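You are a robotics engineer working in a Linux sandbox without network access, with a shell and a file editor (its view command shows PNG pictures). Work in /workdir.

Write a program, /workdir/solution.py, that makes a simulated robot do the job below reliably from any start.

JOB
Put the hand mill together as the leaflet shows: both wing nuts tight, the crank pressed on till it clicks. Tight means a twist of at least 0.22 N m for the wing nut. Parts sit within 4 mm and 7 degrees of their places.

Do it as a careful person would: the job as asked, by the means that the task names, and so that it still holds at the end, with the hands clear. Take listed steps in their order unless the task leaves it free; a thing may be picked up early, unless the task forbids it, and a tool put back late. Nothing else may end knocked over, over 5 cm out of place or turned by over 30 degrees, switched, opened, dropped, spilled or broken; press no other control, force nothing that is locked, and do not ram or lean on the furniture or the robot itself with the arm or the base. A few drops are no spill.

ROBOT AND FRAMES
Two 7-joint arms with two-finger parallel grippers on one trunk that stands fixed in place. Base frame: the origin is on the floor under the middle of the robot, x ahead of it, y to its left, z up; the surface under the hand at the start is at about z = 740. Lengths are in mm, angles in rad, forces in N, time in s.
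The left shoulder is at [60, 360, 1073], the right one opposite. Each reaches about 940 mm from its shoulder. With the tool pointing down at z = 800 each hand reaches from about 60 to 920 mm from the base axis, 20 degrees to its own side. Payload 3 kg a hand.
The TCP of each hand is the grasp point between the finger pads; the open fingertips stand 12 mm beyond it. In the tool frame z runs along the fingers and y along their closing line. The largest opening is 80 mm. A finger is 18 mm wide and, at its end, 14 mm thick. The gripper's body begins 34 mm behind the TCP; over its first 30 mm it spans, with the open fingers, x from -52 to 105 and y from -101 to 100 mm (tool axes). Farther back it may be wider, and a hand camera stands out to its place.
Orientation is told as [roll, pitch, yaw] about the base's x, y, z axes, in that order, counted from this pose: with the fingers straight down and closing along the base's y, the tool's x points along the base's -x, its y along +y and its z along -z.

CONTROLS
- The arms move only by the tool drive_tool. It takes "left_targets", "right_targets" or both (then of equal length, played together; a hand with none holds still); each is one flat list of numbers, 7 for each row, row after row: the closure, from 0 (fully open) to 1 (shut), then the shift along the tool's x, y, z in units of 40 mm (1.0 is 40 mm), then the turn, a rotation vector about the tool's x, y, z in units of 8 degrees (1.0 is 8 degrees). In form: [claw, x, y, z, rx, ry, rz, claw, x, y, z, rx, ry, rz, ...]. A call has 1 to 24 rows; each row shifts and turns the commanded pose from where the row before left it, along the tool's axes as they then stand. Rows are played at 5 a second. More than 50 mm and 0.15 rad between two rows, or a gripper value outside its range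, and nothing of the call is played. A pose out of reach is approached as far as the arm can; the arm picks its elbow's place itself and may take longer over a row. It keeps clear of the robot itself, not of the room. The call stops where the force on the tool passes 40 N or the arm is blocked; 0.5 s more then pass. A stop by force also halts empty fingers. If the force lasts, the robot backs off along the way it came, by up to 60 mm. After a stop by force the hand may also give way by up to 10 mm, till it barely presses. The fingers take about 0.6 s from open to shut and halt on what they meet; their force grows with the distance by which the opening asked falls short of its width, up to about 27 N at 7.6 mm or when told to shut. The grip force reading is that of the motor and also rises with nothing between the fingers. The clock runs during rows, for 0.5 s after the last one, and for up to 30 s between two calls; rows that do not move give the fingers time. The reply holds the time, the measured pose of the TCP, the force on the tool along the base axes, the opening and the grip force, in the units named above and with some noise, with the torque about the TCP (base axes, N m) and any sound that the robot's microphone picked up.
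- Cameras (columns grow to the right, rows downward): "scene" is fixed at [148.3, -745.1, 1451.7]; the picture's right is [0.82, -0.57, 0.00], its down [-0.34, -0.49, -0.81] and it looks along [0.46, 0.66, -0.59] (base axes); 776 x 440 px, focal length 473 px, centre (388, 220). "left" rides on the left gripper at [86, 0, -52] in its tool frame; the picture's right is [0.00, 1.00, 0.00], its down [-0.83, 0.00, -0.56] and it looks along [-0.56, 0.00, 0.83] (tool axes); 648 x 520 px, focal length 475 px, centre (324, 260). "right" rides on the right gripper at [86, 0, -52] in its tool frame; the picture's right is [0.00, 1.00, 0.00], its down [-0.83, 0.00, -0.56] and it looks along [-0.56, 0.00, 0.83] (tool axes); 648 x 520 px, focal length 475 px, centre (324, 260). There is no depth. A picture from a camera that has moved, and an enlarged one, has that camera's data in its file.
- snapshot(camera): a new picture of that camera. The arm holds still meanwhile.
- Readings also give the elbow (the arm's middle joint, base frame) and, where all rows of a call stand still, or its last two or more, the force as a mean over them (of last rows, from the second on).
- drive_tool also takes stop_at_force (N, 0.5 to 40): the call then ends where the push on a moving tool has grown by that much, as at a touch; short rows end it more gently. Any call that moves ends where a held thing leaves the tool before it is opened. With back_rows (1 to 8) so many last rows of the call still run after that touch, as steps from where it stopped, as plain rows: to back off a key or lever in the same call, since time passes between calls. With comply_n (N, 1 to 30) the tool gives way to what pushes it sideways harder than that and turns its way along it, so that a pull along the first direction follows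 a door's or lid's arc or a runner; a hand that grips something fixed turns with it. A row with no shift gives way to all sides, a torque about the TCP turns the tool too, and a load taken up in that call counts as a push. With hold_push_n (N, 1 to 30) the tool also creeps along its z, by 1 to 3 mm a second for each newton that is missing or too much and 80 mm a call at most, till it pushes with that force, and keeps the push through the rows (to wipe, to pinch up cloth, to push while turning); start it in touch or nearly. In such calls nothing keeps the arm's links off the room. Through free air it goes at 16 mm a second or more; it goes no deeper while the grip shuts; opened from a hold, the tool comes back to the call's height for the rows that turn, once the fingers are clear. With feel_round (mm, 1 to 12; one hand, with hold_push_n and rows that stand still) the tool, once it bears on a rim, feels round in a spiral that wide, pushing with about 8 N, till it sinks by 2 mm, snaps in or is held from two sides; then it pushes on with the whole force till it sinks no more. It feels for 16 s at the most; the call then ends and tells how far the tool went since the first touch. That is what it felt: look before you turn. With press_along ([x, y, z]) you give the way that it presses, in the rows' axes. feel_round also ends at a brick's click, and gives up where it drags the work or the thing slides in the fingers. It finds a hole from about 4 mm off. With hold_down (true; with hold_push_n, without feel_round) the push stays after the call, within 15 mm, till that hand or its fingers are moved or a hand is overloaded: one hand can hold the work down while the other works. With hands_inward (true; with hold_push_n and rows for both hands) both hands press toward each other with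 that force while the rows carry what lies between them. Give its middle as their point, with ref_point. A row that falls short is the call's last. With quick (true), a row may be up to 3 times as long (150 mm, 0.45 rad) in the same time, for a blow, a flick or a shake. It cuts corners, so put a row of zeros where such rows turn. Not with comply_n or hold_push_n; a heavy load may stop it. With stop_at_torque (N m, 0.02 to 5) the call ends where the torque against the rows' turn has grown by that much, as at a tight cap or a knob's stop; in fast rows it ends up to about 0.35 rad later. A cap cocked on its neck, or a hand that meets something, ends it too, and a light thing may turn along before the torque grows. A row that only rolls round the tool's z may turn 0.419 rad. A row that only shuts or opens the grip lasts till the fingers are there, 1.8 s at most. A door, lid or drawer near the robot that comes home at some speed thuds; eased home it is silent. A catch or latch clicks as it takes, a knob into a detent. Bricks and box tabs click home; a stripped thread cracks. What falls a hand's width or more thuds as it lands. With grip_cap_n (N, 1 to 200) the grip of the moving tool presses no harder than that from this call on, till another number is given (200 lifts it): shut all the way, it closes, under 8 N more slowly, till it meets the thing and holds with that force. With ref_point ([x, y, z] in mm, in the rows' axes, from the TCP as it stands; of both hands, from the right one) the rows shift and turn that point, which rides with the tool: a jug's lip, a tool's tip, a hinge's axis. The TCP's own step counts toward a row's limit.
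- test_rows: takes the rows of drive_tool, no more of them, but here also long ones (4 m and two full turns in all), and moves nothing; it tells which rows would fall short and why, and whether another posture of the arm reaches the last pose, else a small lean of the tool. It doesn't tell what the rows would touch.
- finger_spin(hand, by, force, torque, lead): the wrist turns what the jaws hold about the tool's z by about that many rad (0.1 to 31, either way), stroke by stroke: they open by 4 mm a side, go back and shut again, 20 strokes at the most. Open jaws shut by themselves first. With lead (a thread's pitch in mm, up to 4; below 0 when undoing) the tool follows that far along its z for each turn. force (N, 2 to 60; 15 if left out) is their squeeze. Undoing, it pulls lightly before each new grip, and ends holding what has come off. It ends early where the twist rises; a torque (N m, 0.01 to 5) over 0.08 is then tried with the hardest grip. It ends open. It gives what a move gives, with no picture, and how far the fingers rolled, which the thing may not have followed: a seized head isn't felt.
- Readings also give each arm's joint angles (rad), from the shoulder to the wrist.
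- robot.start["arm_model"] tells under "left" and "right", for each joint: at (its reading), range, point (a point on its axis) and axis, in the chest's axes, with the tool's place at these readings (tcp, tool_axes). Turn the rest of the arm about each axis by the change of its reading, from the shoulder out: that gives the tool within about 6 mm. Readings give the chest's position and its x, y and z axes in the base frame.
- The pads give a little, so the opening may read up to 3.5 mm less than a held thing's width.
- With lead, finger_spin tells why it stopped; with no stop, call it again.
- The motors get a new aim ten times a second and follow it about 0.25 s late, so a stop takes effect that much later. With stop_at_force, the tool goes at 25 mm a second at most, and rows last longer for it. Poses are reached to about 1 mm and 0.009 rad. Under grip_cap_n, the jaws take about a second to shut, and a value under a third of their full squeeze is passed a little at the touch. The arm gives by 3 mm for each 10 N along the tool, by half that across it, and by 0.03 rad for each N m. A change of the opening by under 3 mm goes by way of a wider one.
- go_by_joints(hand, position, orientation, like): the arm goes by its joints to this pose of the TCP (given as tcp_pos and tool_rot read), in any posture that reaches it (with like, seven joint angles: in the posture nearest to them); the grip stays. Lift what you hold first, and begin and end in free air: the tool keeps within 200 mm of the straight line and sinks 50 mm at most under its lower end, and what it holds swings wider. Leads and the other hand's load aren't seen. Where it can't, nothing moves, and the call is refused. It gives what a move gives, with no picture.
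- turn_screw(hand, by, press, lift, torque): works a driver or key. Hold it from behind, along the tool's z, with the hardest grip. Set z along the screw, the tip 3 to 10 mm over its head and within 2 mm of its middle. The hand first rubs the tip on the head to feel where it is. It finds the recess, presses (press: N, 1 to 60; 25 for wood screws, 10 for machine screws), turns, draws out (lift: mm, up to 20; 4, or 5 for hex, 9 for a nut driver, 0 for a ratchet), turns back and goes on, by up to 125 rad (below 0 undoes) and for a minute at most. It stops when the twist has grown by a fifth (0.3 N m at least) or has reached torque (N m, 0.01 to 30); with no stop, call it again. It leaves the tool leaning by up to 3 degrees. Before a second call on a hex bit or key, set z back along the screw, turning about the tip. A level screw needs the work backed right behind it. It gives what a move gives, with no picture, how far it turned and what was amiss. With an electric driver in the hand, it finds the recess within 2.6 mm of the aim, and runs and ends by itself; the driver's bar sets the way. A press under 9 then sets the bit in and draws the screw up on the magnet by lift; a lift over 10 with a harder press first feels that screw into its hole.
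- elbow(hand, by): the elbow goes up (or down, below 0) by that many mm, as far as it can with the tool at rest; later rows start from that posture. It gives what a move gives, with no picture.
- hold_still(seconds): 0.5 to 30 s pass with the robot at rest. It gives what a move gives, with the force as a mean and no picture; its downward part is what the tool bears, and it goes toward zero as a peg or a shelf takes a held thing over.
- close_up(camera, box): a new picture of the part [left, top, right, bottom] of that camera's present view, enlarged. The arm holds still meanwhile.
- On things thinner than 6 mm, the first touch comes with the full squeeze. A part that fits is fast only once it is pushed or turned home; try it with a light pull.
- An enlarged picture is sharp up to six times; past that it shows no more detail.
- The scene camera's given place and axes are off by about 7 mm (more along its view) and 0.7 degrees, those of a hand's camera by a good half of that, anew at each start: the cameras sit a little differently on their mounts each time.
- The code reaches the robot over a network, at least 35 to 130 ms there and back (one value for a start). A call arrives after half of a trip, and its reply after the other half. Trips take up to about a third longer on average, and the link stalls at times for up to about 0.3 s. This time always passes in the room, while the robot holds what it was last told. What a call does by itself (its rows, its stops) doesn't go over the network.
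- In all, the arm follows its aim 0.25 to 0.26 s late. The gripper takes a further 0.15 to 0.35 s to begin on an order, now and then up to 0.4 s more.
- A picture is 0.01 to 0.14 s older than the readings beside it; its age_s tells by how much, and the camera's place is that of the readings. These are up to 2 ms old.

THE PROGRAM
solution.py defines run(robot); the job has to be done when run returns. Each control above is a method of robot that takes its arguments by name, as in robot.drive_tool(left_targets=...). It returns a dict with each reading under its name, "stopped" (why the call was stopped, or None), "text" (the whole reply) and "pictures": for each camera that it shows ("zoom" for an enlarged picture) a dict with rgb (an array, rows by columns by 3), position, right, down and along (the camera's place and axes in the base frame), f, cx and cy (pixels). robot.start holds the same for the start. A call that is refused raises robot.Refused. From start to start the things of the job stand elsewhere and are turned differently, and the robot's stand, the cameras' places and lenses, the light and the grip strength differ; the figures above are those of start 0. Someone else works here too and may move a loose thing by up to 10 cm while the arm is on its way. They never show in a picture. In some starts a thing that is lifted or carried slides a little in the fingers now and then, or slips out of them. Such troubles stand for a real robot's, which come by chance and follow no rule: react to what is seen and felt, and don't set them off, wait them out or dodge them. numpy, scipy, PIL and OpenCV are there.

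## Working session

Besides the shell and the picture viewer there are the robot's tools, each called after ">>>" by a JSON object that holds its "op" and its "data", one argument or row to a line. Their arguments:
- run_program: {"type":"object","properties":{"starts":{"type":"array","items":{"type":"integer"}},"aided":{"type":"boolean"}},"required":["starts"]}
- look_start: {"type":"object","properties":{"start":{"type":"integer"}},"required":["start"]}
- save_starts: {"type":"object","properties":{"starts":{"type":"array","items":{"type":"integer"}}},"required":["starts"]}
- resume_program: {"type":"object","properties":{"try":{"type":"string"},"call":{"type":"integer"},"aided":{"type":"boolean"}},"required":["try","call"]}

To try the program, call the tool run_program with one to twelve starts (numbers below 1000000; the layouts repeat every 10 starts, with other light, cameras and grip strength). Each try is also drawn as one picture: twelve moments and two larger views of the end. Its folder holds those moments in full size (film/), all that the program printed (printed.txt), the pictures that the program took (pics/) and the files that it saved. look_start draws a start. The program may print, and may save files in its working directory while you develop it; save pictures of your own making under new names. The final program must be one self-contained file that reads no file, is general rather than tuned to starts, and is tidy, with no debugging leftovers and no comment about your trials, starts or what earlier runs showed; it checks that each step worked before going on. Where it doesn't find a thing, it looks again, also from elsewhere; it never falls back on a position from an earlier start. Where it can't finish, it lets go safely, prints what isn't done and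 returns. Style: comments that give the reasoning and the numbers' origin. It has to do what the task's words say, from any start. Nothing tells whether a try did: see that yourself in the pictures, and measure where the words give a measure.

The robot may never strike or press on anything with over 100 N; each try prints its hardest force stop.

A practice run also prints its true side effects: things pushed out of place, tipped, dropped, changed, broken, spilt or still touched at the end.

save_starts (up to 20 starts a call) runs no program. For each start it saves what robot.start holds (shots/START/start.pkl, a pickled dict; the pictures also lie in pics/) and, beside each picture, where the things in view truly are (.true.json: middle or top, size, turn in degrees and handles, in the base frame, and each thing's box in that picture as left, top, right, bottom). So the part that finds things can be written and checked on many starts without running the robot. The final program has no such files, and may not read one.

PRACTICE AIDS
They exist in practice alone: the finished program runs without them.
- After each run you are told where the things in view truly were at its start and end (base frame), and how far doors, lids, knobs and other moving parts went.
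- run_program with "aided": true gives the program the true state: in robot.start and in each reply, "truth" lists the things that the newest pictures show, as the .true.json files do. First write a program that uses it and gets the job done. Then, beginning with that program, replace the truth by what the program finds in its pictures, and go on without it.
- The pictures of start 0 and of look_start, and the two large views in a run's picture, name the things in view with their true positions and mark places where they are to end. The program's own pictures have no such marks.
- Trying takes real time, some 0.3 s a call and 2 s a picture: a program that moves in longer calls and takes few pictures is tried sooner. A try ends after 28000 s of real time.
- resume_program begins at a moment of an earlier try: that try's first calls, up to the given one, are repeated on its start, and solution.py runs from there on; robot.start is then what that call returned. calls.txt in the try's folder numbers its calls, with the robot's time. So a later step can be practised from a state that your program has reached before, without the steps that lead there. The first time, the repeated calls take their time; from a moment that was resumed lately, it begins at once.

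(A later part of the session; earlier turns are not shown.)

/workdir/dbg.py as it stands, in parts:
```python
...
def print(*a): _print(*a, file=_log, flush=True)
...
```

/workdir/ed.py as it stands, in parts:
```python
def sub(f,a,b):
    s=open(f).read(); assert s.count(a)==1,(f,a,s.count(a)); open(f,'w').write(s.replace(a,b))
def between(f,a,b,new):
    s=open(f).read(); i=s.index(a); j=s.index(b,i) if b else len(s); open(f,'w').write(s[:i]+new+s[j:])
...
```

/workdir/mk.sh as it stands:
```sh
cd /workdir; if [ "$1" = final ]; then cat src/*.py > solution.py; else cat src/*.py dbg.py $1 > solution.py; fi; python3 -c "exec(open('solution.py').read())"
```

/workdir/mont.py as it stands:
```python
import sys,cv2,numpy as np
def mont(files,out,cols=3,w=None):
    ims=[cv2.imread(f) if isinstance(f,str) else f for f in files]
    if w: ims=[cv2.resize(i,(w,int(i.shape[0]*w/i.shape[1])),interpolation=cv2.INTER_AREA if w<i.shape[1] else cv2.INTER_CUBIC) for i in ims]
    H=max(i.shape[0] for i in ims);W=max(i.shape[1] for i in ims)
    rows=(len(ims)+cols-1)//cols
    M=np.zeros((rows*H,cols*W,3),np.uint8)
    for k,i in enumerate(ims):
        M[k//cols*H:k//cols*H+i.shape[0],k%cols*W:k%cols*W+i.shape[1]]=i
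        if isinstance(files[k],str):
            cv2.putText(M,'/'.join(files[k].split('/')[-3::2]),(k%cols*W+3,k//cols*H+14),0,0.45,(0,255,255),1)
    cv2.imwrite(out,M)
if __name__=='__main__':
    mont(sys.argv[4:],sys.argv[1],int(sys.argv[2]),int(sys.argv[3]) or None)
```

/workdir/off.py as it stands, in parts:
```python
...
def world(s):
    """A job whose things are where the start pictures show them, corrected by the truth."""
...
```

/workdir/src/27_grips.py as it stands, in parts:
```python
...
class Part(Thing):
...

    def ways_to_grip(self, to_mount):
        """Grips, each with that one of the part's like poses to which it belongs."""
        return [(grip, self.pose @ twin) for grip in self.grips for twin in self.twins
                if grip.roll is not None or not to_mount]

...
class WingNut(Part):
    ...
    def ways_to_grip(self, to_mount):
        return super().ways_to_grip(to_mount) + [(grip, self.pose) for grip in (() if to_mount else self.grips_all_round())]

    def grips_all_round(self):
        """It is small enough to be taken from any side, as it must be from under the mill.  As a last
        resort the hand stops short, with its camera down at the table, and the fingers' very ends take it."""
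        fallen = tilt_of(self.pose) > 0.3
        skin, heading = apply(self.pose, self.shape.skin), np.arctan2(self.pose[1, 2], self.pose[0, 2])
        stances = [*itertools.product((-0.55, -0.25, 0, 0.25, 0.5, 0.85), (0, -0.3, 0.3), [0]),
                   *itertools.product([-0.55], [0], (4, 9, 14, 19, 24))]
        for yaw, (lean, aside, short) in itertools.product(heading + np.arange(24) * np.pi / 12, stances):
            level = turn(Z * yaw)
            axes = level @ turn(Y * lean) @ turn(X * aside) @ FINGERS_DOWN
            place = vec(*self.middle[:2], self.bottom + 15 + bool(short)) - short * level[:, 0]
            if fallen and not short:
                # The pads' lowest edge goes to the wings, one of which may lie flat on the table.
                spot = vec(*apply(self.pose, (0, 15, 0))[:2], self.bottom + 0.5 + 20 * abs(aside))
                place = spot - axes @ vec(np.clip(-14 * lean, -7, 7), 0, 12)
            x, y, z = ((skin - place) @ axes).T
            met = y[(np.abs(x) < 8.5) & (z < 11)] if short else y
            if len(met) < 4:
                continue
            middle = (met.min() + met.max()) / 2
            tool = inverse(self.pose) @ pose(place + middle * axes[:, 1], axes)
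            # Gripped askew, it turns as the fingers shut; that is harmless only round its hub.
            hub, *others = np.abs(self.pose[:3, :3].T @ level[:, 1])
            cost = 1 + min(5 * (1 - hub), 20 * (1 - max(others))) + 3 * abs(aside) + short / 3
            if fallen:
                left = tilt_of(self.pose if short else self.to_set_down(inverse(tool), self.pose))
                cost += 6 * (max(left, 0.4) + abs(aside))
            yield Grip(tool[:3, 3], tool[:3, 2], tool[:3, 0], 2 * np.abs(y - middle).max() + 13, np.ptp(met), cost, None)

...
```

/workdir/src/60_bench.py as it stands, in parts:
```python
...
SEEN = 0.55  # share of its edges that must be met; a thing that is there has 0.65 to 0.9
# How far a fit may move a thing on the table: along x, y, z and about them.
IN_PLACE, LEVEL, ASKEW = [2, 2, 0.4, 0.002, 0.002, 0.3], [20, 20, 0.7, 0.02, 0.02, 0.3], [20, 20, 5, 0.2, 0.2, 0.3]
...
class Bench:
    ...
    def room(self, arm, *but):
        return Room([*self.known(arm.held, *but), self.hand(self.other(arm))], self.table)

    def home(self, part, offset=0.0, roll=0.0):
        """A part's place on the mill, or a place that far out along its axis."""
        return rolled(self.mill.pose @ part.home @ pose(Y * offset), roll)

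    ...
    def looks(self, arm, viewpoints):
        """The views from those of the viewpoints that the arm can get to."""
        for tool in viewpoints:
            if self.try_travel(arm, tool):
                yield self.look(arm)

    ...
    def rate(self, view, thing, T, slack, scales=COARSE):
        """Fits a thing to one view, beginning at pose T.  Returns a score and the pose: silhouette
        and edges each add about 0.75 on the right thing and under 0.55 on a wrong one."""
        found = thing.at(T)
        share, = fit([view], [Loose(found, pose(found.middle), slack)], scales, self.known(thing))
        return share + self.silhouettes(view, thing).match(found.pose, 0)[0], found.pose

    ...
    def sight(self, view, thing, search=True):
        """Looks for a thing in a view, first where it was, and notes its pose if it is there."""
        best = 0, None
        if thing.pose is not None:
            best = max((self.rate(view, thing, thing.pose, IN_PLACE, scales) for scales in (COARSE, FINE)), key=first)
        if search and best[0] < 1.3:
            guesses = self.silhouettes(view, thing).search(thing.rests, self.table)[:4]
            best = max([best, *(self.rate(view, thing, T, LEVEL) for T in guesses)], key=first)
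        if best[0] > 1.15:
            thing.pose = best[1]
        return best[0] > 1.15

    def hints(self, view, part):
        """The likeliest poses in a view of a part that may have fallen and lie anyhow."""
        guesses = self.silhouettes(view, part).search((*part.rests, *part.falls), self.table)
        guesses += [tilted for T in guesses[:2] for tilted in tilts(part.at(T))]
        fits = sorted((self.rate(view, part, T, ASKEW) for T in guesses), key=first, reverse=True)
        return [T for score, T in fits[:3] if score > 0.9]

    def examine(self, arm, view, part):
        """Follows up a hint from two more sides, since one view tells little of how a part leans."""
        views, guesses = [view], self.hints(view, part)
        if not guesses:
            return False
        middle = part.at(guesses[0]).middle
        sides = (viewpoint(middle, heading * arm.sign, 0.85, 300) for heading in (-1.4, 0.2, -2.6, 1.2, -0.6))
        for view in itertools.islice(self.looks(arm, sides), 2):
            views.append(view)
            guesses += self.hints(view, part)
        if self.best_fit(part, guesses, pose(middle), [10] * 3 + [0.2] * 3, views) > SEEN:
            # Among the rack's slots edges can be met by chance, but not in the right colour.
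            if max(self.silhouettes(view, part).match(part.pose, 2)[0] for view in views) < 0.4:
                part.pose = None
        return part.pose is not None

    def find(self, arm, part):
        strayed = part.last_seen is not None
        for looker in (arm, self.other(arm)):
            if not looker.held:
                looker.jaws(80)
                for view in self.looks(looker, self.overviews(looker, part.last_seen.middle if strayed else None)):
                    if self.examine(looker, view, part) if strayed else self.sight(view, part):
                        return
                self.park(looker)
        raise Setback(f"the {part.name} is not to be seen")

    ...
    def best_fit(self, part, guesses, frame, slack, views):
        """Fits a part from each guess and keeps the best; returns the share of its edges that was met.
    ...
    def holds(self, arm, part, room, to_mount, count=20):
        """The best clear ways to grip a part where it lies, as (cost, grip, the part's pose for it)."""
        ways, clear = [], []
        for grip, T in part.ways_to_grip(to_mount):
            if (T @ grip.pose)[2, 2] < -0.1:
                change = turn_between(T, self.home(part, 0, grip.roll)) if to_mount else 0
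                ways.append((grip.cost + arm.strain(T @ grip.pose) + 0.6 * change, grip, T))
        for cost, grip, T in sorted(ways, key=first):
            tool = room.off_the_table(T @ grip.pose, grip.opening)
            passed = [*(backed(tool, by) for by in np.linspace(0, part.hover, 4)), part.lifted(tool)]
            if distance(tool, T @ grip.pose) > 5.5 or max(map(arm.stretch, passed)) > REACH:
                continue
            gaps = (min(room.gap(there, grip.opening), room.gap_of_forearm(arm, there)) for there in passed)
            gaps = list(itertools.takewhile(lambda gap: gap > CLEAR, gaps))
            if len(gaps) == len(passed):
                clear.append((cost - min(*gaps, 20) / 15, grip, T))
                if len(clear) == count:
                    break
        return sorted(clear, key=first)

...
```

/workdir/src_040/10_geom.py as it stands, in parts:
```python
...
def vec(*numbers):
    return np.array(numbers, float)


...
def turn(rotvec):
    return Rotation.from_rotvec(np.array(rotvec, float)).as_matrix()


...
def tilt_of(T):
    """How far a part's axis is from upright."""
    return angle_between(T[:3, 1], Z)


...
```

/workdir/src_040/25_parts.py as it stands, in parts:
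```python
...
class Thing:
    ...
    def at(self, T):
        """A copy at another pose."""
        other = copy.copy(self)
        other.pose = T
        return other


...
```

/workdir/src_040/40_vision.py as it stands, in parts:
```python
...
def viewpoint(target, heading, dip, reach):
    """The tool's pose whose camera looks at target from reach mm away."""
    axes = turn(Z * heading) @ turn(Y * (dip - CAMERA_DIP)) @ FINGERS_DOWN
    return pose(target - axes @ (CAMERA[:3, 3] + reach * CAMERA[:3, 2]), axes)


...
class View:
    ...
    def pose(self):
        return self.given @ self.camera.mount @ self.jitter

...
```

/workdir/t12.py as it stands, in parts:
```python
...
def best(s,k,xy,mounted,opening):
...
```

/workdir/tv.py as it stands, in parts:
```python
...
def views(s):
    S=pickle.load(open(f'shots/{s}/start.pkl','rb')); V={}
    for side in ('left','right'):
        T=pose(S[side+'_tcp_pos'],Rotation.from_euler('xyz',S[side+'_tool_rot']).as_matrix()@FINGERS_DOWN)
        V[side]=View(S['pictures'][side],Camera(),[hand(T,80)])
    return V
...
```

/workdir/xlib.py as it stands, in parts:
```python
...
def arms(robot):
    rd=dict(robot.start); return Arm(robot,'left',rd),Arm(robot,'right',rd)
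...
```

```bash
cd /workdir; grep -n "UNRECOVERED" runs/044_start78/log.txt; n=$(grep -n "UNRECOVERED" runs/044_start78/log.txt | cut -d: -f1); sed -n "$((n-70)),$((n))p" runs/044_start78/log.txt | cut -c1-250; cat dbg.py
```

```text
132:[ 783 #581] #### UNRECOVERED the wing nut lies where it cannot be gripped
[ 419 #329]  held wing nut e0.79 e0.87  slide [ 2.6  0.  -0.1] [-14.2  34.3  33.8] rel [  34.9  114.2 -112.6] [ 1701.   1183.1 -2004.4]  err[ 0.2  0.2 -0.4] tilt115 [44]
[ 435 #332]  held wing nut e0.87  slide [ 2.9 -0.3  0. ] [-14.4  32.1  35.5] rel [ 49.2 125.9 -92.6] [  930.9  1523.7 -1534.9]  err[0.1 0.6 0.3] tilt117 [45]
[ 446 #341] put down
[ 446 #341] pick wing nut False 48.1 
[ 459 #347] saw wing nut [652.   92.2 746.3] s1.58  err[1.  0.2 0.3] tilt115 46
[ 471 #356]    shut True lean [ -0.2 -54.8] h 1.0 F [ 0.2 -0.5  0.4] 34.7 want 35.5 cost 4.2
[ 472 #357] pick wing nut True 34.7 1
[ 472 #358]  held wing nut e0.86  slide [2.3 0.1 0.2] [-7.5 26.7 36.2] rel [  62.9  127.2 -112.2] [  951.1  1538.5 -1507.8]  err[-0.1 -0.  -0.1] tilt116 [47]
[ 484 #362]  held wing nut e0.86  slide [ 2.7 -1.3  0.1] [ 1.  27.3 53.7] rel [ 63.8 130.3 -98.6] [ 1252.1 -1688.3 -2043.7]  err[ 0.7  0.4 -0.7] tilt29 [48]
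[ 493 #368] put down
[ 499 #372] saw wing nut [656.3  94.5 751.1] s1.68  err[ 0.3 -1.5  0.1] tilt0 49
[ 516 #386] pick wing nut True 14.1 0
[ 516 #386] #### in hub grip after 130 s
[ 516 #390] LET SLIP wing nut [599.7, 26.1, 839.2] 0.1
[ 522 #390] LOST wing nut [599.   23.5 837.4] [([794.0, 122.0, 751.0], 0, 151.0), ([616.0, 52.0, 747.0], 90, -124.0)]
dev: the wing nut slipped out of the fingers
[ 537 #400] examine wing nut True s1.68 e0.69  [616.5  52.4 746.8] tilt 90  err[ 0.5  0.4 -0.2] tilt90 [50, 51, 52]
[ 537 #400] pick wing nut False 80.0 
[ 547 #406] saw wing nut [616.4  53.4 746.9] s1.70  err[ 0.4  1.4 -0.1] tilt90 53
[ 559 #417]    shut True lean [  0.2 -25. ] h 0.5 F [-0.5 -0.8 -0.7] 33.9 want 32.4 cost 4.5
[ 561 #418] pick wing nut True 33.9 1
[ 561 #419]  held wing nut e0.86  slide [ 1.3 -1.1  0.9] [ 10.8 -28.6  -3.2] rel [  32.1   83.8 -112.2] [-871.4 1714.6  631.8]  err[0.1 0.7 0.2] tilt91 [54]
[ 568 #423]  held wing nut e0.87  slide [ 1.  -0.6  0.4] [ 11.4 -27.2   8.2] rel [  23.   127.6 -100.7] [ 1342.9 -1563.9 -1695.1]  err[0.7 0.6 0.6] tilt22 [55]
[ 580 #432] put down
[ 585 #436] saw wing nut [614.4  94.  751. ] s1.65  err[ 0.4  0.  -0. ] tilt0 56
[ 596 #443] pick wing nut True 14.3 0
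[ 596 #443] #### in hub grip after 74 s
     [ 600 #446] STOP None ['heard: thud'] [ 0.2  0.5 -0.2] [588.1   4.7 878.1] 25.9
[ 603 #447] LET SLIP [588.1   0.9 878.4]
[ 603 #447] LOST wing nut [588.1   0.9 878.4] [([794.0, 122.0, 751.0], 0, 151.0), ([646.0, 13.0, 746.0], 115, -10.0)]
[ 623 #459] examine wing nut True s1.70 e0.67  [647.1  12.3 745.7] tilt 116  err[ 1.1 -0.7 -0.3] tilt115 [57, 58, 59]
[ 623 #459] pick wing nut False 79.9 
[ 634 #465] saw wing nut [646.8  11.7 746. ] s1.64  err[ 0.8 -1.3 -0. ] tilt115 60
[ 650 #479]    shut True lean [  0.  -54.5] h 0.4 F [-0.1 -0.4  0. ] 34.8 want 35.4 cost 4.2
[ 652 #480] pick wing nut True 34.8 1
[ 652 #481]  held wing nut e0.86  slide [1.  1.  0.3] [ 17.6 -32.   39.4] rel [  56.6   47.7 -111.7] [-185.8 1549.4 -470.6]  err[ 0.8 -0.3  0.4] tilt114 [61]
[ 659 #485]  held wing nut e0.87  slide [ 1.   0.2 -0.2] [  8.5 -38.9  46.4] rel [ 64.8 129.5 -96.7] [ 1205.3 -1697.2 -2072.1]  err[ 0.8  0.6 -0.8] tilt28 [62]
[ 670 #494] put down
[ 676 #498] saw wing nut [655.6  94.1 751. ] s1.66  err[ 0.6 -0.9  0. ] tilt0 63
[ 692 #510] pick wing nut True 14.0 0
[ 692 #510] #### in hub grip after 85 s
     [ 696 #513] STOP None ['heard: thud'] [0.2 0.3 1.4] [589.8   5.3 872.6] 26.1
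[ 699 #514] LET SLIP [589.4   1.7 873.6]
[ 699 #514] LOST wing nut [589.4   1.7 873.6] [([794.0, 122.0, 751.0], 0, 151.0), ([521.0, 7.0, 747.0], 90, -22.0)]
[ 717 #526] examine wing nut True s1.67 e0.69  [522.4   7.1 746.3] tilt 90  err[ 1.4  0.1 -0.7] tilt90 [64, 65, 66]
[ 717 #526] pick wing nut False 80.0 
[ 728 #532] saw wing nut [522.1   6.6 746.3] s1.74  err[ 1.1 -0.4 -0.7] tilt90 67
[ 739 #540]    shut False lean [-0.4 85. ] h 2.8 F [-4.4 -1.3  4.8] 26.2 want 33.7 cost 5.4
[ 743 #542] LOST wing nut [522.1   6.6 746.3] [([794.0, 122.0, 751.0], 0, 151.0), ([517.0, 6.0, 746.0], 112, -27.0)]
Trying again: the fingers did not get hold of the wing nut.
[ 761 #553] examine wing nut True s1.70 e0.71  [518.1   6.5 746. ] tilt 111  err[ 1.1  0.5 -0. ] tilt112 [68, 69, 70]
[ 761 #553] pick wing nut False 79.8 
[ 765 #555] pick wing nut False 79.8 
[ 770 #557] pick wing nut False 80.0 
Trying again: the wing nut lies where it cannot be gripped.
[ 772 #561] pick wing nut False 79.8 
[ 773 #563] pick wing nut False 79.8 
[ 774 #565] pick wing nut False 80.0 
Trying again: the wing nut lies where it cannot be gripped.
[ 774 #565] pick wing nut False 79.8 
[ 775 #567] pick wing nut False 79.8 
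[ 776 #569] pick wing nut False 80.0 
Trying again: the wing nut lies where it cannot be gripped.
[ 778 #573] pick wing nut False 79.8 
[ 780 #575] pick wing nut False 79.8 
[ 781 #577] pick wing nut False 80.0 
Trying again: the wing nut lies where it cannot be gripped.
[ 781 #577] pick wing nut False 79.8 
[ 782 #579] pick wing nut False 79.8 
[ 783 #581] pick wing nut False 80.0 
[ 783 #581] #### UNRECOVERED the wing nut lies where it cannot be gripped


# ======================= development harness (not part of the final program) =======================
import time as _time, traceback as _tb, pickle as _pickle
np.set_printoptions(precision=1, suppress=True, linewidth=200)
_log = open('log.txt', 'w'); _print = print
def print(*a): _print(*a, file=_log, flush=True)
_S = dict(n=0, truth=[], job=None, t0=_time.time(), calls=0)
def _t(): return '[%4.0f #%d]' % (_S['job'].arms['left'].readings['time_s'], _S['calls'])
def _draw(view, things, tag):
    im = np.clip(np.exp(view.log) - 10, 0, 255).astype(np.uint8)[:, :, ::-1].copy()
    for t in things:
        for u, v in view.edge_points(t, [o for o in _S['job'].known() if o is not t and o.name != t.name or (o.name == 'wing nut' and o is not t)])[1]:
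            cv2.circle(im, (int(u * 16), int(v * 16)), 10, (0, 255, 0), -1, cv2.LINE_AA, 4)
    _S['n'] += 1
    cv2.imwrite('d%03d_%s.jpg' % (_S['n'], tag.replace(' ', '')), im)
    return _S['n']
def _truth(thing):
    c = [t for t in _S['truth'] if thing.name.split()[0] in t['name']] if thing.name != 'mill' and thing.pose is not None else []
    if not c: return ''
    t = min(c, key=lambda t: norm(vec(*t['centre']) - thing.middle))
    return ' err%s tilt%s' % (thing.middle - t['centre'], t['tilt'])
class _Robot:
    def __init__(self, robot): self.r = robot; self.start = robot.start; self.Refused = robot.Refused
    def __getattr__(self, name):
        def call(**k):
            _S['calls'] += 1
            if _S["calls"] > 3000 or _time.time() - _S['t0'] > 4200: raise RuntimeError('dev cap')
            r = getattr(self.r, name)(**k)
            if r.get('truth'): _S['truth'] = r['truth']
            if name == 'test_rows' and 'every row' not in r['text'] and _S.get('lastreach') != _t()[:5]: _S['lastreach'] = _t()[:5]; print('      reach:', re.sub(r'row [\d, ]+\(', '(', r['text'])[:110].replace('\n', ' '))
            if name == 'drive_tool':
                side = 'left' if 'left_targets' in k else 'right'
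                h = re.findall('heard: .*', r['text'])
                h += re.findall('.*leant.*', r['text'])
                if h or (r['stopped'] and not re.search('as much as was asked|by the amount asked', r['stopped'])):
                    print('    ', _t(), 'STOP', str(r['stopped'])[:250], h, np.array(r[side + '_force']), np.array(r[side + '_tcp_pos']), r[side + '_opening'])
            return r
        return call
def _wrap(cls, name, after=None, before=None):
    f = getattr(cls, name)
    def g(self, *a, **k):
        if before: before(self, *a, **k)
        r = f(self, *a, **k)
        if after: after(self, r, *a, **k)
        return r
    setattr(cls, name, g)
_fit = fit
def fit(views, loose, *a, **k):
    _S['share'] = _fit(views, loose, *a, **k); return _S['share']
_init = Job.__init__
def _i(self, robot): _S['job'] = self; _init(self, robot)
Job.__init__ = _i
def _sight(self, r, view, thing, **k):
    if r and not _S.get('quiet'): print(_t(), 'saw', thing.name, thing.middle, 's%.2f' % _S.pop('sc', 0), _truth(thing), _draw(view, [thing], thing.name))
    elif not r and not _S.get('quiet'): print(_t(), 'no', thing.name, 's%.2f' % _S.pop('sc', 0), _draw(view, [], 'no' + thing.name))
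_wrap(Bench, 'sight', _sight)
_wrap(Bench, 'rate', lambda self, r, *a: _S.update(sc=max(_S.get('sc', 0), r[0])))
def _ex(self, r, arm, view, p):
    print(_t(), 'examine', p.name, r, 's%.2f' % _S.pop('sc', 0), _S['bf'], *([p.middle, 'tilt %.0f' % np.degrees(angle_between(p.pose[:3, 1], Z)), _truth(p)] if r else []), [_draw(v, [p] if r else [], 'ex' + p.name) for v in (_S['views'] if _S['bf'] else [view])]); _S['bf'] = ''
_wrap(Bench, 'examine', _ex)
def _sv(self, r):
    _S['quiet'] = 0
    print(_t(), 'survey', '; '.join('%s %s' % (t.name, t.middle.round().astype(int)) for t in self.known(self.mill)))
_wrap(Bench, 'survey', _sv, lambda self: _S.update(quiet=1))
_wrap(Bench, 'find_mill', lambda self, r, v: print(_t(), 'mill', self.mill.pose[:3, 3], turn_vector(self.mill.pose[:3, :3]) * 1e3, 'e%.2f' % _S['share'][0], [np.r_[a.camera.mount[:3, 3], turn_vector(a.camera.mount[:3, :3]) * 1e3] for a in self.arms.values()]))
def _ms(self, r, arm, views):
    p = arm.held; e = arm.grip.pose @ arm.hold; T = inverse(self.home(p, 0, arm.grip.roll or 0)) @ p.pose
    print(_t(), ' held', p.name, _S['bf'], 'slide', e[:3, 3], turn_vector(e[:3, :3]) * 1e3, 'rel', T[:3, 3], turn_vector(T[:3, :3]) * 1e3, _truth(p), [_draw(v, [p, self.mill], 'held' + p.name) for v in views]); _S['bf'] = ''
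_wrap(Bench, 'measure', _ms)
_S['bf'] = ''
_wrap(Bench, 'best_fit', lambda self, r, part, g, fr, sl, views: _S.update(bf=_S['bf'] + 'e%.2f ' % r, views=views))
_wrap(Bench, 'feel_mills_height', lambda self, r, arm: print(_t(), 'felt %.1f -> %.1f' % (r, self.mill.pose[2, 3] + r)))
_insp = Job.inspect
def _inspect(self, arm, p):
    try: _insp(self, arm, p)
    finally:
        print(_t(), ' inspect', p.name, _S['bf'], *([np.array(self.offset(p)) * (1, 1, 1e3), _truth(p)] if p.pose is not None else []), [_draw(v, [p] if p.pose is not None else [], 'insp' + p.name) for v in _S['views']]); _S['bf'] = ''
Job.inspect = _inspect
_wrap(Arm, 'force', lambda self, r: print(_t(), '   force', r, self.tool[:3, 3], self.opening))
_wrap(Part, 'lost', before=lambda self: print(_t(), 'LOST', self.name, self.middle, [(t['centre'], t['tilt'], t['yaw']) for t in _S['truth'] if self.name.split()[0] in t['name']]))
_wrap(Bench, 'pick', lambda self, r, arm, part, to_mount: print(_t(), 'pick', part.name, r, arm.opening, (part.grips + [arm.grip]).index(arm.grip) if r else ''))
def _shut(self, r):
    if not r or isinstance(_S['picking'], WingNut) and tilt_of(_S['picking'].pose) > .3:
        l, y = swing_and_twist(self.tool[:3, :3], 0); print(_t(), '   shut', r, 'lean', 100 * (turn(-Z * y) @ l)[:2], 'h %.1f' % (_S['job'].room(self).height(self.tool, self.opening) - 2.5), 'F', self.reading('force'), self.opening, 'want %.1f cost %.1f' % (_S['grip'].width, _S['grip'].cost))
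_wrap(Arm, 'shut', _shut)
_wrap(Bench, 'hover', lambda self, r, arm, part, m: _S.update(picking=part, grip=r))
_wrap(Bench, 'put_down', lambda self, r, *a: print(_t(), 'put down'))
_mv = Arm.move
def _move(self, *g, **k):
    r = _mv(self, *g, **k)
    if 'stop_at_force' in k and (not r or _S.get('v')):
        print(_t(), '   touch', self.side, 'left', (g[-1][:3, 3] - self.tool[:3, 3]), 'F', self.reading('force'), 'w', self.opening)
    return r
Arm.move = _move
_wrap(Job, 'slide_on', lambda self, r, arm, p: print(_t(), 'on', p.name, np.array(self.offset(p)) * (1, 1, 1e3)))
_wrap(Job, 'push_home', lambda self, r, arm, p: print(_t(), 'pushed', p.name, np.array(self.offset(p))))
_wrap(Arm, 'twist', lambda self, r, axis: print(_t(), '   twist %.2f' % r, self.opening))
def _tn(self, r, arm, nut, angle, **k):
    if k and (not r or _S.get('v')): print(_t(), '   stroke', r, 'roll %.2f' % self.nut_roll(nut, arm.tool[:3, 0]), apply(inverse(self.home(nut)), arm.tool[:3, 3]), arm.reading('force'), 'T%.2f' % arm.reading('torque')[1], arm.opening)
_wrap(Job, 'turn_nut', _tn)
_wrap(Job, 'mount', lambda self, r, p: print(_t(), '== DONE', p.name, 'real %.0f' % (_time.time() - _S['t0'])))
_run = run
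def run(robot):
    try: _run(_Robot(robot))
    except Exception: print(_tb.format_exc())
    _print(''.join(l for l in open('log.txt') if l.startswith(('Trying', 'Stopped', 'Not done', 'Done', 'Traceback', 'RuntimeError')))[-600:])
```

```bash
cd /workdir; cat off.py; cat t21.py | head -60; grep "survey\|mill \[" runs/044_start78/log.txt
```

```text
import pickle,json,time,sys,glob
for f in sorted(glob.glob('/workdir/src/*.py')): exec(open(f).read())
from mont import mont
np.set_printoptions(precision=1,suppress=True,linewidth=170)
class Fake:
    Refused=Exception
    def __init__(s,n): s.start=pickle.load(open(f'/workdir/shots/{n}/start.pkl','rb'))
    def test_rows(s,**k): return {'text':'every row is in reach'}
def draw(view,things):
    im=np.clip(np.exp(view.log)-10,0,255).astype(np.uint8)[:,:,::-1].copy()
    for t in things:
        for u,v in view.edge_points(t,[o for o in things if o is not t])[1]: cv2.circle(im,(int(u*16),int(v*16)),10,(0,255,0),-1,cv2.LINE_AA,4)
    return im
MILLS={0:(650,-130),1:(650,-130),2:(650,-30),3:(650,-30),4:(650,-130),5:(650,-80),6:(700,-80),7:(650,-30),8:(650,-80),9:(650,70)}
def world(s):
    """A job whose things are where the start pictures show them, corrected by the truth."""
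    import os
    j=Job(Fake(s)); f=f'/workdir/v/w{s}.pkl'; things=[j.mill,j.leaflet,j.block,j.rack,*j.parts]
    if os.path.exists(f):
        for t,T in zip(things,pickle.load(open(f,'rb'))): t.pose=T
    else:
        tr=[]
        for c in ('scene','left','right'):
            for t in json.load(open(f'/workdir/shots/{s}/pics/000_{c}.true.json'))['things']:
                if not any(u['centre']==t['centre'] for u in tr): tr.append(t)
        j.mill.pose=pose((*MILLS[s%10],880))
        v=j.view(j.arms['right'],j.robot.start['pictures']['right']); j.sight(v,j.leaflet); j.sight(v,j.block)
        for p in j.parts:
            t=[t for t in tr if p.name.split()[0] in t['name']][0]; tr.remove(t); a=np.radians(t['yaw'])
            R={'auger':turn(Z*a),'eared':np.eye(3),'hubbed':np.eye(3),'bridge':turn(Z*(a-np.pi/2)),'wing':turn(Z*(a+np.pi/2))@UPRIGHT,'crank':turn(Z*(a-np.pi))@turn(X*np.pi),'hopper':UPRIGHT}[p.name.split()[0]]
            p.pose=pose(vec(*t['centre'])-R@p.shape.middle,R)
        j.rack.pose=j.parts[1].pose
        pickle.dump([t.pose for t in things],open(f,'wb'))
    for a in j.arms.values():
        a.readings[a.side+'_tcp_pos']=[560,520*a.sign,1080]; a.readings[a.side+'_tool_rot']=[0,0,0]
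    return j
exec(open('off.py').read())
from multiprocessing import Pool
def one(a):
    s,k,r,n,spread=a; rng=np.random.default_rng(n)
    j=world(s); p=j.parts[k]; rests=(*p.rests,*p.falls)
    for q in j.parts[:k]: q.pose=j.home(q); q.on_mill=q.done=True
    arm=j.arms['left']; room=j.room(arm,p); rest,per=rests[r]
    for _ in range(200):
        xy=(*rng.normal((60 if k==5 else -60,65),45),-140) if spread==0 else (rng.uniform(-80,200),rng.uniform(100,450),-140)
        T=pose(apply(j.mill.pose,xy),turn(Z*rng.uniform(0,7)))@shifted(rest,-apply(rest,p.shape.middle)*(1,1,0))
        if room.gap_of(p,T)>4 and xy[0]>-125: break
    p.pose=T
    def ok(a,m,*b): return [(c,g) for c,g,T in j.holds(a,p,j.room(a,p,*b),m) if abs(swing_and_twist((T@g.pose)[:3,:3],a.easy_yaw)[1]-a.easy_yaw)<2.7]
    if ok(arm,True): return 'direct',xy,0
    for a in j.arms.values():
        h=ok(a,False)
        if h: return a.side+('-%d'%(round(np.degrees(tilt_of(p.stood_up(inverse(h[0][1].pose))))/15)*15) if r else '')+('-wing' if h[0][1].width<5 else ''),xy,h[0][0]
    return ('neighbour' if any(ok(arm,False,q) for q in j.parts[k+1:] if distance(q.pose,T)<250) else 'none'),xy,0
if __name__=='__main__':
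    import collections
    with Pool(2) as P:
        for spread in (0,1):
          for k,r in ((4,0),(5,0),(4,1),(5,2),(4,4)):
            t0=time.time(); R=P.map(one,[((0,2,3,5,6,8,9)[n%7],k,r,n+100*r,spread) for n in range(42)])
            print(spread,k,r,dict(collections.Counter(x[0] for x in R)),'none:',[np.round(x[1][:2]).astype(int).tolist() for x in R if x[0]=='none'],'%.0fs'%(time.time()-t0),flush=True)
[   0 #0] saw mill [ 647.5 -106.6  837.6] s1.64  1
[  53 #39] mill [650.  -79.6 880.3] [ 2.  -0.8 -2.7] e0.81 [array([ 1.9, -4.8, -7.7, -5.6, -2.9,  7.9]), array([ 1.5,  0. ,  1.8, -2.9, -3.9,  5.5])]
[  70 #52] survey leaflet [1084  -75  874]; block [ 839 -461  751]; rack [914 261 752]; auger [677 281 758]; eared plate [913 228 787]; hubbed plate [912 302 787]; bridge [622  71 750]; wing nut [785 302 751]; wing nut [796 122 751]; crank [ 631 -346  753]; hopper [ 814 -297  783]
```

```bash
cd /workdir; cat > t23.py <<'E'
exec(open('off.py').read())
j=world(8); p=j.parts[4]
for q in j.parts[:4]: q.pose=j.home(q); q.on_mill=q.done=True
arm=j.arms['left']
for tilt in (111,115,105):
  for yaw in np.arange(8)*np.pi/4:
    R=turn(Z*yaw)@turn(-X*np.radians(tilt-90))@turn(Y*np.pi/2)
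    T=pose(vec(518,6.5,746)-R@p.shape.middle,R); p.pose=T
    t0=time.time()
    h=j.holds(arm,p,j.room(arm,p),False)
    print(tilt,round(np.degrees(tilt_of(T))),'%.1f'%yaw,'bottom %.1f'%p.bottom,len(h),[round(c,1) for c,_,_ in h[:3]],'%.1fs'%(time.time()-t0))
E
python3 t23.py; python3 mont.py v/m.jpg 3 520 runs/044_start78/d068* runs/044_start78/d069* runs/044_start78/d070*
```

```text
111 111 0.0 bottom 739.5 20 [np.float64(3.7), np.float64(4.7), np.float64(4.8)] 0.3s
111 111 0.8 bottom 739.5 20 [np.float64(3.7), np.float64(4.8), np.float64(4.8)] 0.3s
111 111 1.6 bottom 739.5 20 [np.float64(3.7), np.float64(4.8), np.float64(4.8)] 0.3s
111 111 2.4 bottom 739.5 20 [np.float64(3.7), np.float64(3.9), np.float64(4.8)] 0.3s
111 111 3.1 bottom 739.5 20 [np.float64(8.5), np.float64(12.5), np.float64(12.7)] 0.4s
111 111 3.9 bottom 739.5 20 [np.float64(12.4), np.float64(12.5), np.float64(12.7)] 0.4s
111 111 4.7 bottom 739.5 20 [np.float64(12.4), np.float64(12.4), np.float64(12.5)] 0.4s
111 111 5.5 bottom 739.5 20 [np.float64(3.9), np.float64(4.8), np.float64(5.0)] 0.4s
115 115 0.0 bottom 739.7 20 [np.float64(4.1), np.float64(5.1), np.float64(5.1)] 0.3s
115 115 0.8 bottom 739.7 20 [np.float64(4.1), np.float64(5.1), np.float64(5.1)] 0.3s
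115 115 1.6 bottom 739.7 20 [np.float64(4.1), np.float64(5.1), np.float64(5.1)] 0.3s
115 115 2.4 bottom 739.7 20 [np.float64(4.1), np.float64(4.3), np.float64(5.1)] 0.3s
115 115 3.1 bottom 739.7 20 [np.float64(13.0), np.float64(13.1), np.float64(13.6)] 0.4s
115 115 3.9 bottom 739.7 20 [np.float64(12.8), np.float64(13.0), np.float64(13.1)] 0.4s
115 115 4.7 bottom 739.7 20 [np.float64(12.8), np.float64(12.8), np.float64(13.0)] 0.4s
115 115 5.5 bottom 739.7 20 [np.float64(4.3), np.float64(5.1), np.float64(5.4)] 0.3s
105 105 0.0 bottom 739.1 20 [np.float64(3.5), np.float64(4.3), np.float64(4.3)] 0.2s
105 105 0.8 bottom 739.1 20 [np.float64(3.5), np.float64(4.3), np.float64(4.3)] 0.3s
105 105 1.6 bottom 739.1 20 [np.float64(3.5), np.float64(4.3), np.float64(4.3)] 0.3s
105 105 2.4 bottom 739.1 20 [np.float64(3.5), np.float64(3.6), np.float64(4.3)] 0.3s
105 105 3.1 bottom 739.1 20 [np.float64(7.6), np.float64(8.2), np.float64(11.8)] 0.4s
105 105 3.9 bottom 739.1 20 [np.float64(11.8), np.float64(11.9), np.float64(12.1)] 0.4s
105 105 4.7 bottom 739.1 20 [np.float64(11.8), np.float64(11.8), np.float64(11.9)] 0.4s
105 105 5.5 bottom 739.1 20 [np.float64(3.6), np.float64(4.3), np.float64(4.5)] 0.3s
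```

View /workdir/v/m.jpg

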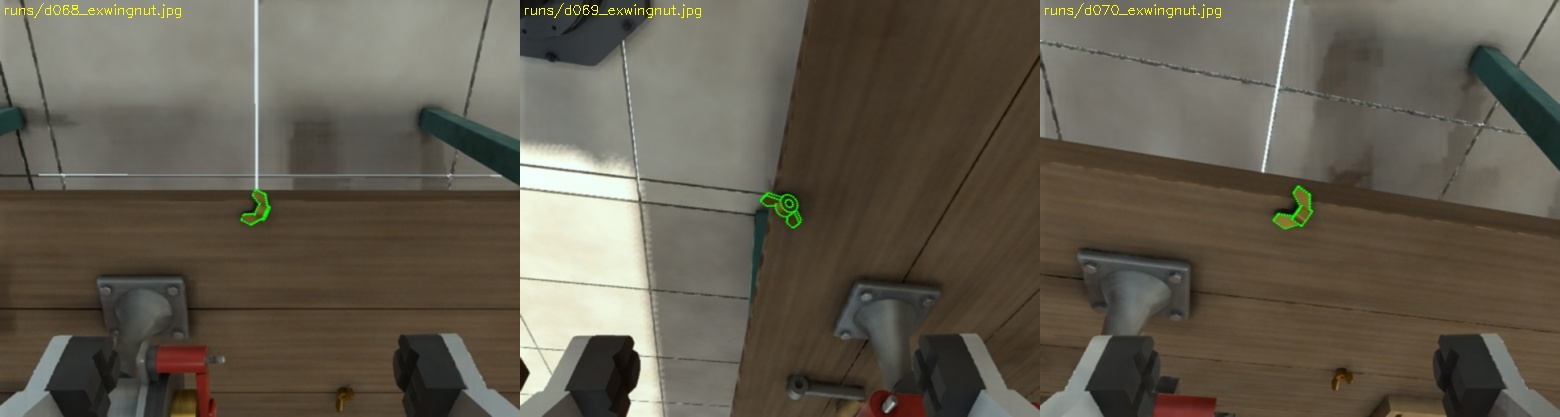

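```bash
cd /workdir; grep -h "examine .* True" runs/0[34]*/log.txt | awk '{for(i=1;i<=NF;i++) if($i ~ /^s[0-9]\./) s=$i; print s, $0}' | sort | cut -c1-170 | head -30; grep -h "examine .* True" runs/0[34]*/log.txt | wc -l
```

```text
s0.96 [ 590 #438] examine wing nut True s0.96 e0.70  [946.  244.6 755.3] tilt 144  err[ 104.  -116.4    4.3] tilt0 [60]
s1.02 [1333 #954] examine wing nut True s1.02 e0.69  [892.3 248.8 748.8] tilt 50  err[  50.3 -112.2   -2.2] tilt0 [133, 134, 135]
s1.24 [ 716 #485] examine wing nut True s1.24 e0.68  [699.6 -58.7 749.1] tilt 75  err[0.6 0.3 0.1] tilt77 [56, 57, 58]
s1.42 [ 325 #266] examine wing nut True s1.42 e0.67  [685.7 -64.3 747.9] tilt 85  err[-0.3  0.7 -0.1] tilt86 [31, 32, 33]
s1.48 [ 178 #166] examine eared plate True s1.48 e0.75  [910.3 277.  786.7] tilt 90  [12, 13, 14]
s1.50 [1644 #1210] examine wing nut True s1.50 e0.64  [626.8 293.7 751.2] tilt 177  err[ 0.8 -0.3  0.2] tilt180 [280, 281, 282]
s1.52 [ 596 #433] examine wing nut True s1.52 e0.68  [621.  -60.5 746.5] tilt 91  err[ 0.  -0.5 -0.5] tilt90 [50, 51, 52]
s1.53 [ 186 #169] examine eared plate True s1.53 e0.72  [909.8 177.4 786.8] tilt 90  [12, 13, 14]
s1.56 [ 856 #659] examine wing nut True s1.56 e0.63  [682.2   8.2 747.5] tilt 98  err[0.2 0.2 0.5] tilt90 [73, 74, 75]
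s1.59 [ 800 #568] examine wing nut True s1.59 e0.57  [726.3 406.8 748.1] tilt 164  err[ 2.3 -2.2 -2.9] tilt180 [63, 64, 65]
s1.60 [ 934 #673] examine crank True s1.60 e0.72  [ 586.5 -445.7  752.5] tilt 90  [51, 52, 53]
s1.61 [ 417 #348] examine wing nut True s1.61 e0.62  [736.5 161.8 745.6] tilt 118  err[ 0.5 -0.2 -0.4] tilt115 [39, 40, 41]
s1.61 [ 665 #647] examine wing nut True s1.61 e0.66  [554.6 410.1 746.6] tilt 89  [96, 97, 98]
s1.61 [1069 #732] examine wing nut True s1.61 e0.66  [825.7 -43.2 746.5] tilt 90  err[ 0.7 -0.2 -0.5] tilt90 [84, 85, 86]
s1.61 [1749 #1288] examine wing nut True s1.61 e0.63  [645.  268.7 746.9] tilt 91  err[ 1.  -0.3 -0.1] tilt90 [289, 290, 291]
s1.62 [ 507 #442] examine wing nut True s1.62 e0.60  [522.3  39.8 746.3] tilt 85  err[ 0.3  0.8 -0.7] tilt90 [51, 52, 53]
s1.62 [ 695 #542] examine wing nut True s1.62 e0.60  [618.5 150.9 746.9] tilt 88  err[ 0.5 -0.1 -0.1] tilt90 [59, 60, 61]
s1.62 [ 805 #623] examine wing nut True s1.62 e0.58  [681.2   8.4 747.3] tilt 95  err[0.2 0.4 0.3] tilt90 [68, 69, 70]
s1.63 [ 395 #323] examine wing nut True s1.63 e0.60  [706.3 127.2 746.5] tilt 87  err[ 0.3 -0.8 -0.5] tilt90 [38, 39, 40]
s1.63 [ 589 #490] examine wing nut True s1.63 e0.65  [667.7 119.1 745.6] tilt 117  err[ 0.7  0.1 -0.4] tilt115 [58, 59, 60]
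s1.63 [ 898 #684] examine wing nut True s1.63 e0.58  [670.4  27.2 746.7] tilt 114  err[ 0.4 -0.8  0.7] tilt115 [76, 77, 78]
s1.63 [1176 #801] examine wing nut True s1.63 e0.69  [677.4  82.8 746.1] tilt 115  err[ 0.4 -0.2  0.1] tilt115 [92, 93, 94]
s1.64 [ 324 #272] examine wing nut True s1.64 e0.68  [666.9 180.2 747.1] tilt 85  [31, 32, 33]
s1.64 [ 424 #378] examine wing nut True s1.64 e0.60  [548.   48.9 746.6] tilt 89  err[ 1.  -1.1 -0.4] tilt90 [44, 45, 46]
s1.64 [1077 #789] examine wing nut True s1.64 e0.69  [613.1  51.2 746.5] tilt 91  err[ 0.1 -0.8 -0.5] tilt90 [94, 95, 96]
s1.64 [1478 #1007] examine wing nut True s1.64 e0.65  [679.4  80.9 746. ] tilt 114  err[ 0.4 -0.1  0. ] tilt115 [115, 116, 117]
s1.64 [1504 #1079] examine wing nut True s1.64 e0.71  [584.8  64.7 746.8] tilt 115  err[-0.2 -0.3  0.8] tilt115 [139, 140, 141]
s1.65 [ 337 #288] examine wing nut True s1.65 e0.61  [598.6  59.3 746.8] tilt 90  err[ 0.6 -0.7 -0.2] tilt90 [33, 34, 35]
s1.65 [ 450 #334] examine wing nut True s1.65 e0.72  [762.5 -17.9 750.8] tilt 2  err[ 0.5  0.1 -0.2] tilt0 [37, 38, 39]
s1.65 [ 458 #369] examine wing nut True s1.65 e0.75  [706.8 140.6 752.5] tilt 41  err[ 0.8  0.6 -0.5] tilt41 [39, 40, 41]
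138
```

```bash
cd /workdir; cat > e1.py <<'E'
from ed import *
sub(B,"""# How far a fit may move""","""FOUND = 1.15  # the least score in a view; the right thing has 1.25 to 1.75, a wrong one up to 1.05
# How far a fit may move""")
sub(B,'''Returns a score and the pose: silhouette
        and edges each add about 0.75 on the right thing and under 0.55 on a wrong one."""''','''Returns a score, to which
        edges and silhouette each add up to 1, and the pose."""''')
sub(B,"""        if best[0] > 1.15:
            thing.pose = best[1]
        return best[0] > 1.15""","""        if best[0] > FOUND:
            thing.pose = best[1]
        return best[0] > FOUND""")
sub(B,'''"""The likeliest poses in a view of a part that may have fallen and lie anyhow."""''','''"""The likeliest poses in a view, with their scores, of a part that may have fallen and lie anyhow."""''')
sub(B,"return [T for score, T in fits[:3] if score > 0.9]","return [(score, T) for score, T in fits[:3] if score > 0.9]")
between(B,"        views, guesses = [view], self.hints(view, part)","    def find(self, arm, part):",'''        views, hints = [view], self.hints(view, part)
        if not hints:
            return False
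        middle = part.at(hints[0][1]).middle
        sides = (viewpoint(middle, heading * arm.sign, 0.85, 300) for heading in (-1.4, 0.2, -2.6, 1.2, -0.6))
        for view in itertools.islice(self.looks(arm, sides), 2):
            views.append(view)
            hints += self.hints(view, part)
        scores, guesses = zip(*hints)
        return max(scores) > FOUND and self.best_fit(part, guesses, pose(middle), [10] * 3 + [0.2] * 3, views) > SEEN

''')
sub(P,"def ways_to_grip(self, to_mount):\n        \"\"\"Grips,","def ways_to_grip(self, to_mount, table):\n        \"\"\"Grips,")
sub(P,"""    def ways_to_grip(self, to_mount):
        return super().ways_to_grip(to_mount) + [(grip, self.pose) for grip in (() if to_mount else self.grips_all_round())]

    def grips_all_round(self):""","""    def ways_to_grip(self, to_mount, table):
        # At the table's edge a wing can hang lower than the top.
        further = () if to_mount else self.grips_all_round(floor=max(self.bottom, table))
        return super().ways_to_grip(to_mount, table) + [(grip, self.pose) for grip in further]

    def grips_all_round(self, floor):""")
sub(P,"self.bottom + 15 + bool(short)","floor + 15 + bool(short)")
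sub(P,"self.bottom + 0.5 + 20 * abs(aside)","floor + 0.5 + 20 * abs(aside)")
sub(B,"part.ways_to_grip(to_mount):","part.ways_to_grip(to_mount, self.table):")
E
cat ed.py; python3 e1.py; sh mk.sh; grep -n "def find(" -B3 -A3 src/60_bench.py
```

```text
def sub(f,a,b):
    s=open(f).read(); assert s.count(a)==1,(f,a,s.count(a)); open(f,'w').write(s.replace(a,b))
def between(f,a,b,new):
    s=open(f).read(); i=s.index(a); j=s.index(b,i) if b else len(s); open(f,'w').write(s[:i]+new+s[j:])
G,A,V,R,B,J,P='src/27_grips.py','src/30_arm.py','src/40_vision.py','src/50_room.py','src/60_bench.py','src/70_job.py','src/25_parts.py'
140-        scores, guesses = zip(*hints)
141-        return max(scores) > FOUND and self.best_fit(part, guesses, pose(middle), [10] * 3 + [0.2] * 3, views) > SEEN
142-
143:    def find(self, arm, part):
144-        strayed = part.last_seen is not None
145-        for looker in (arm, self.other(arm)):
146-            if not looker.held:Traceback (most recent call last):
  File "/workdir/e1.py", line 26, in <module>
    sub(P,"def ways_to_grip(self, to_mount):\n        \"\"\"Grips,","def ways_to_grip(self, to_mount, table):\n        \"\"\"Grips,")
    ~~~^^^^^^^^^^^^^^^^^^^^^^^^^^^^^^^^^^^^^^^^^^^^^^^^^^^^^^^^^^^^^^^^^^^^^^^^^^^^^^^^^^^^^^^^^^^^^^^^^^^^^^^^^^^^^^^^^^^^^^^^^^^^^^
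  File "/workdir/ed.py", line 2, in sub
    s=open(f).read(); assert s.count(a)==1,(f,a,s.count(a)); open(f,'w').write(s.replace(a,b))
                             ^^^^^^^^^^^^^
AssertionError: ('src/25_parts.py', 'def ways_to_grip(self, to_mount):\n        """Grips,', 0)
```

```bash
cd /workdir; python3 - <<'E'
s=open('e1.py').read()
i=s.index('sub(P,')
exec("from ed import *\n"+s[i:].replace('sub(P,','sub(G,'))
E
sh mk.sh; sed -i 's/ways_to_grip(\(True\|False\))/ways_to_grip(\1,740)/' t*.py; python3 t23.py | head -3
```

```text
111 111 0.0 bottom 739.5 20 [np.float64(3.7), np.float64(4.7), np.float64(4.8)] 0.2s
111 111 0.8 bottom 739.5 20 [np.float64(3.7), np.float64(4.8), np.float64(4.8)] 0.2s
111 111 1.6 bottom 739.5 20 [np.float64(3.7), np.float64(4.8), np.float64(4.8)] 0.3s
```

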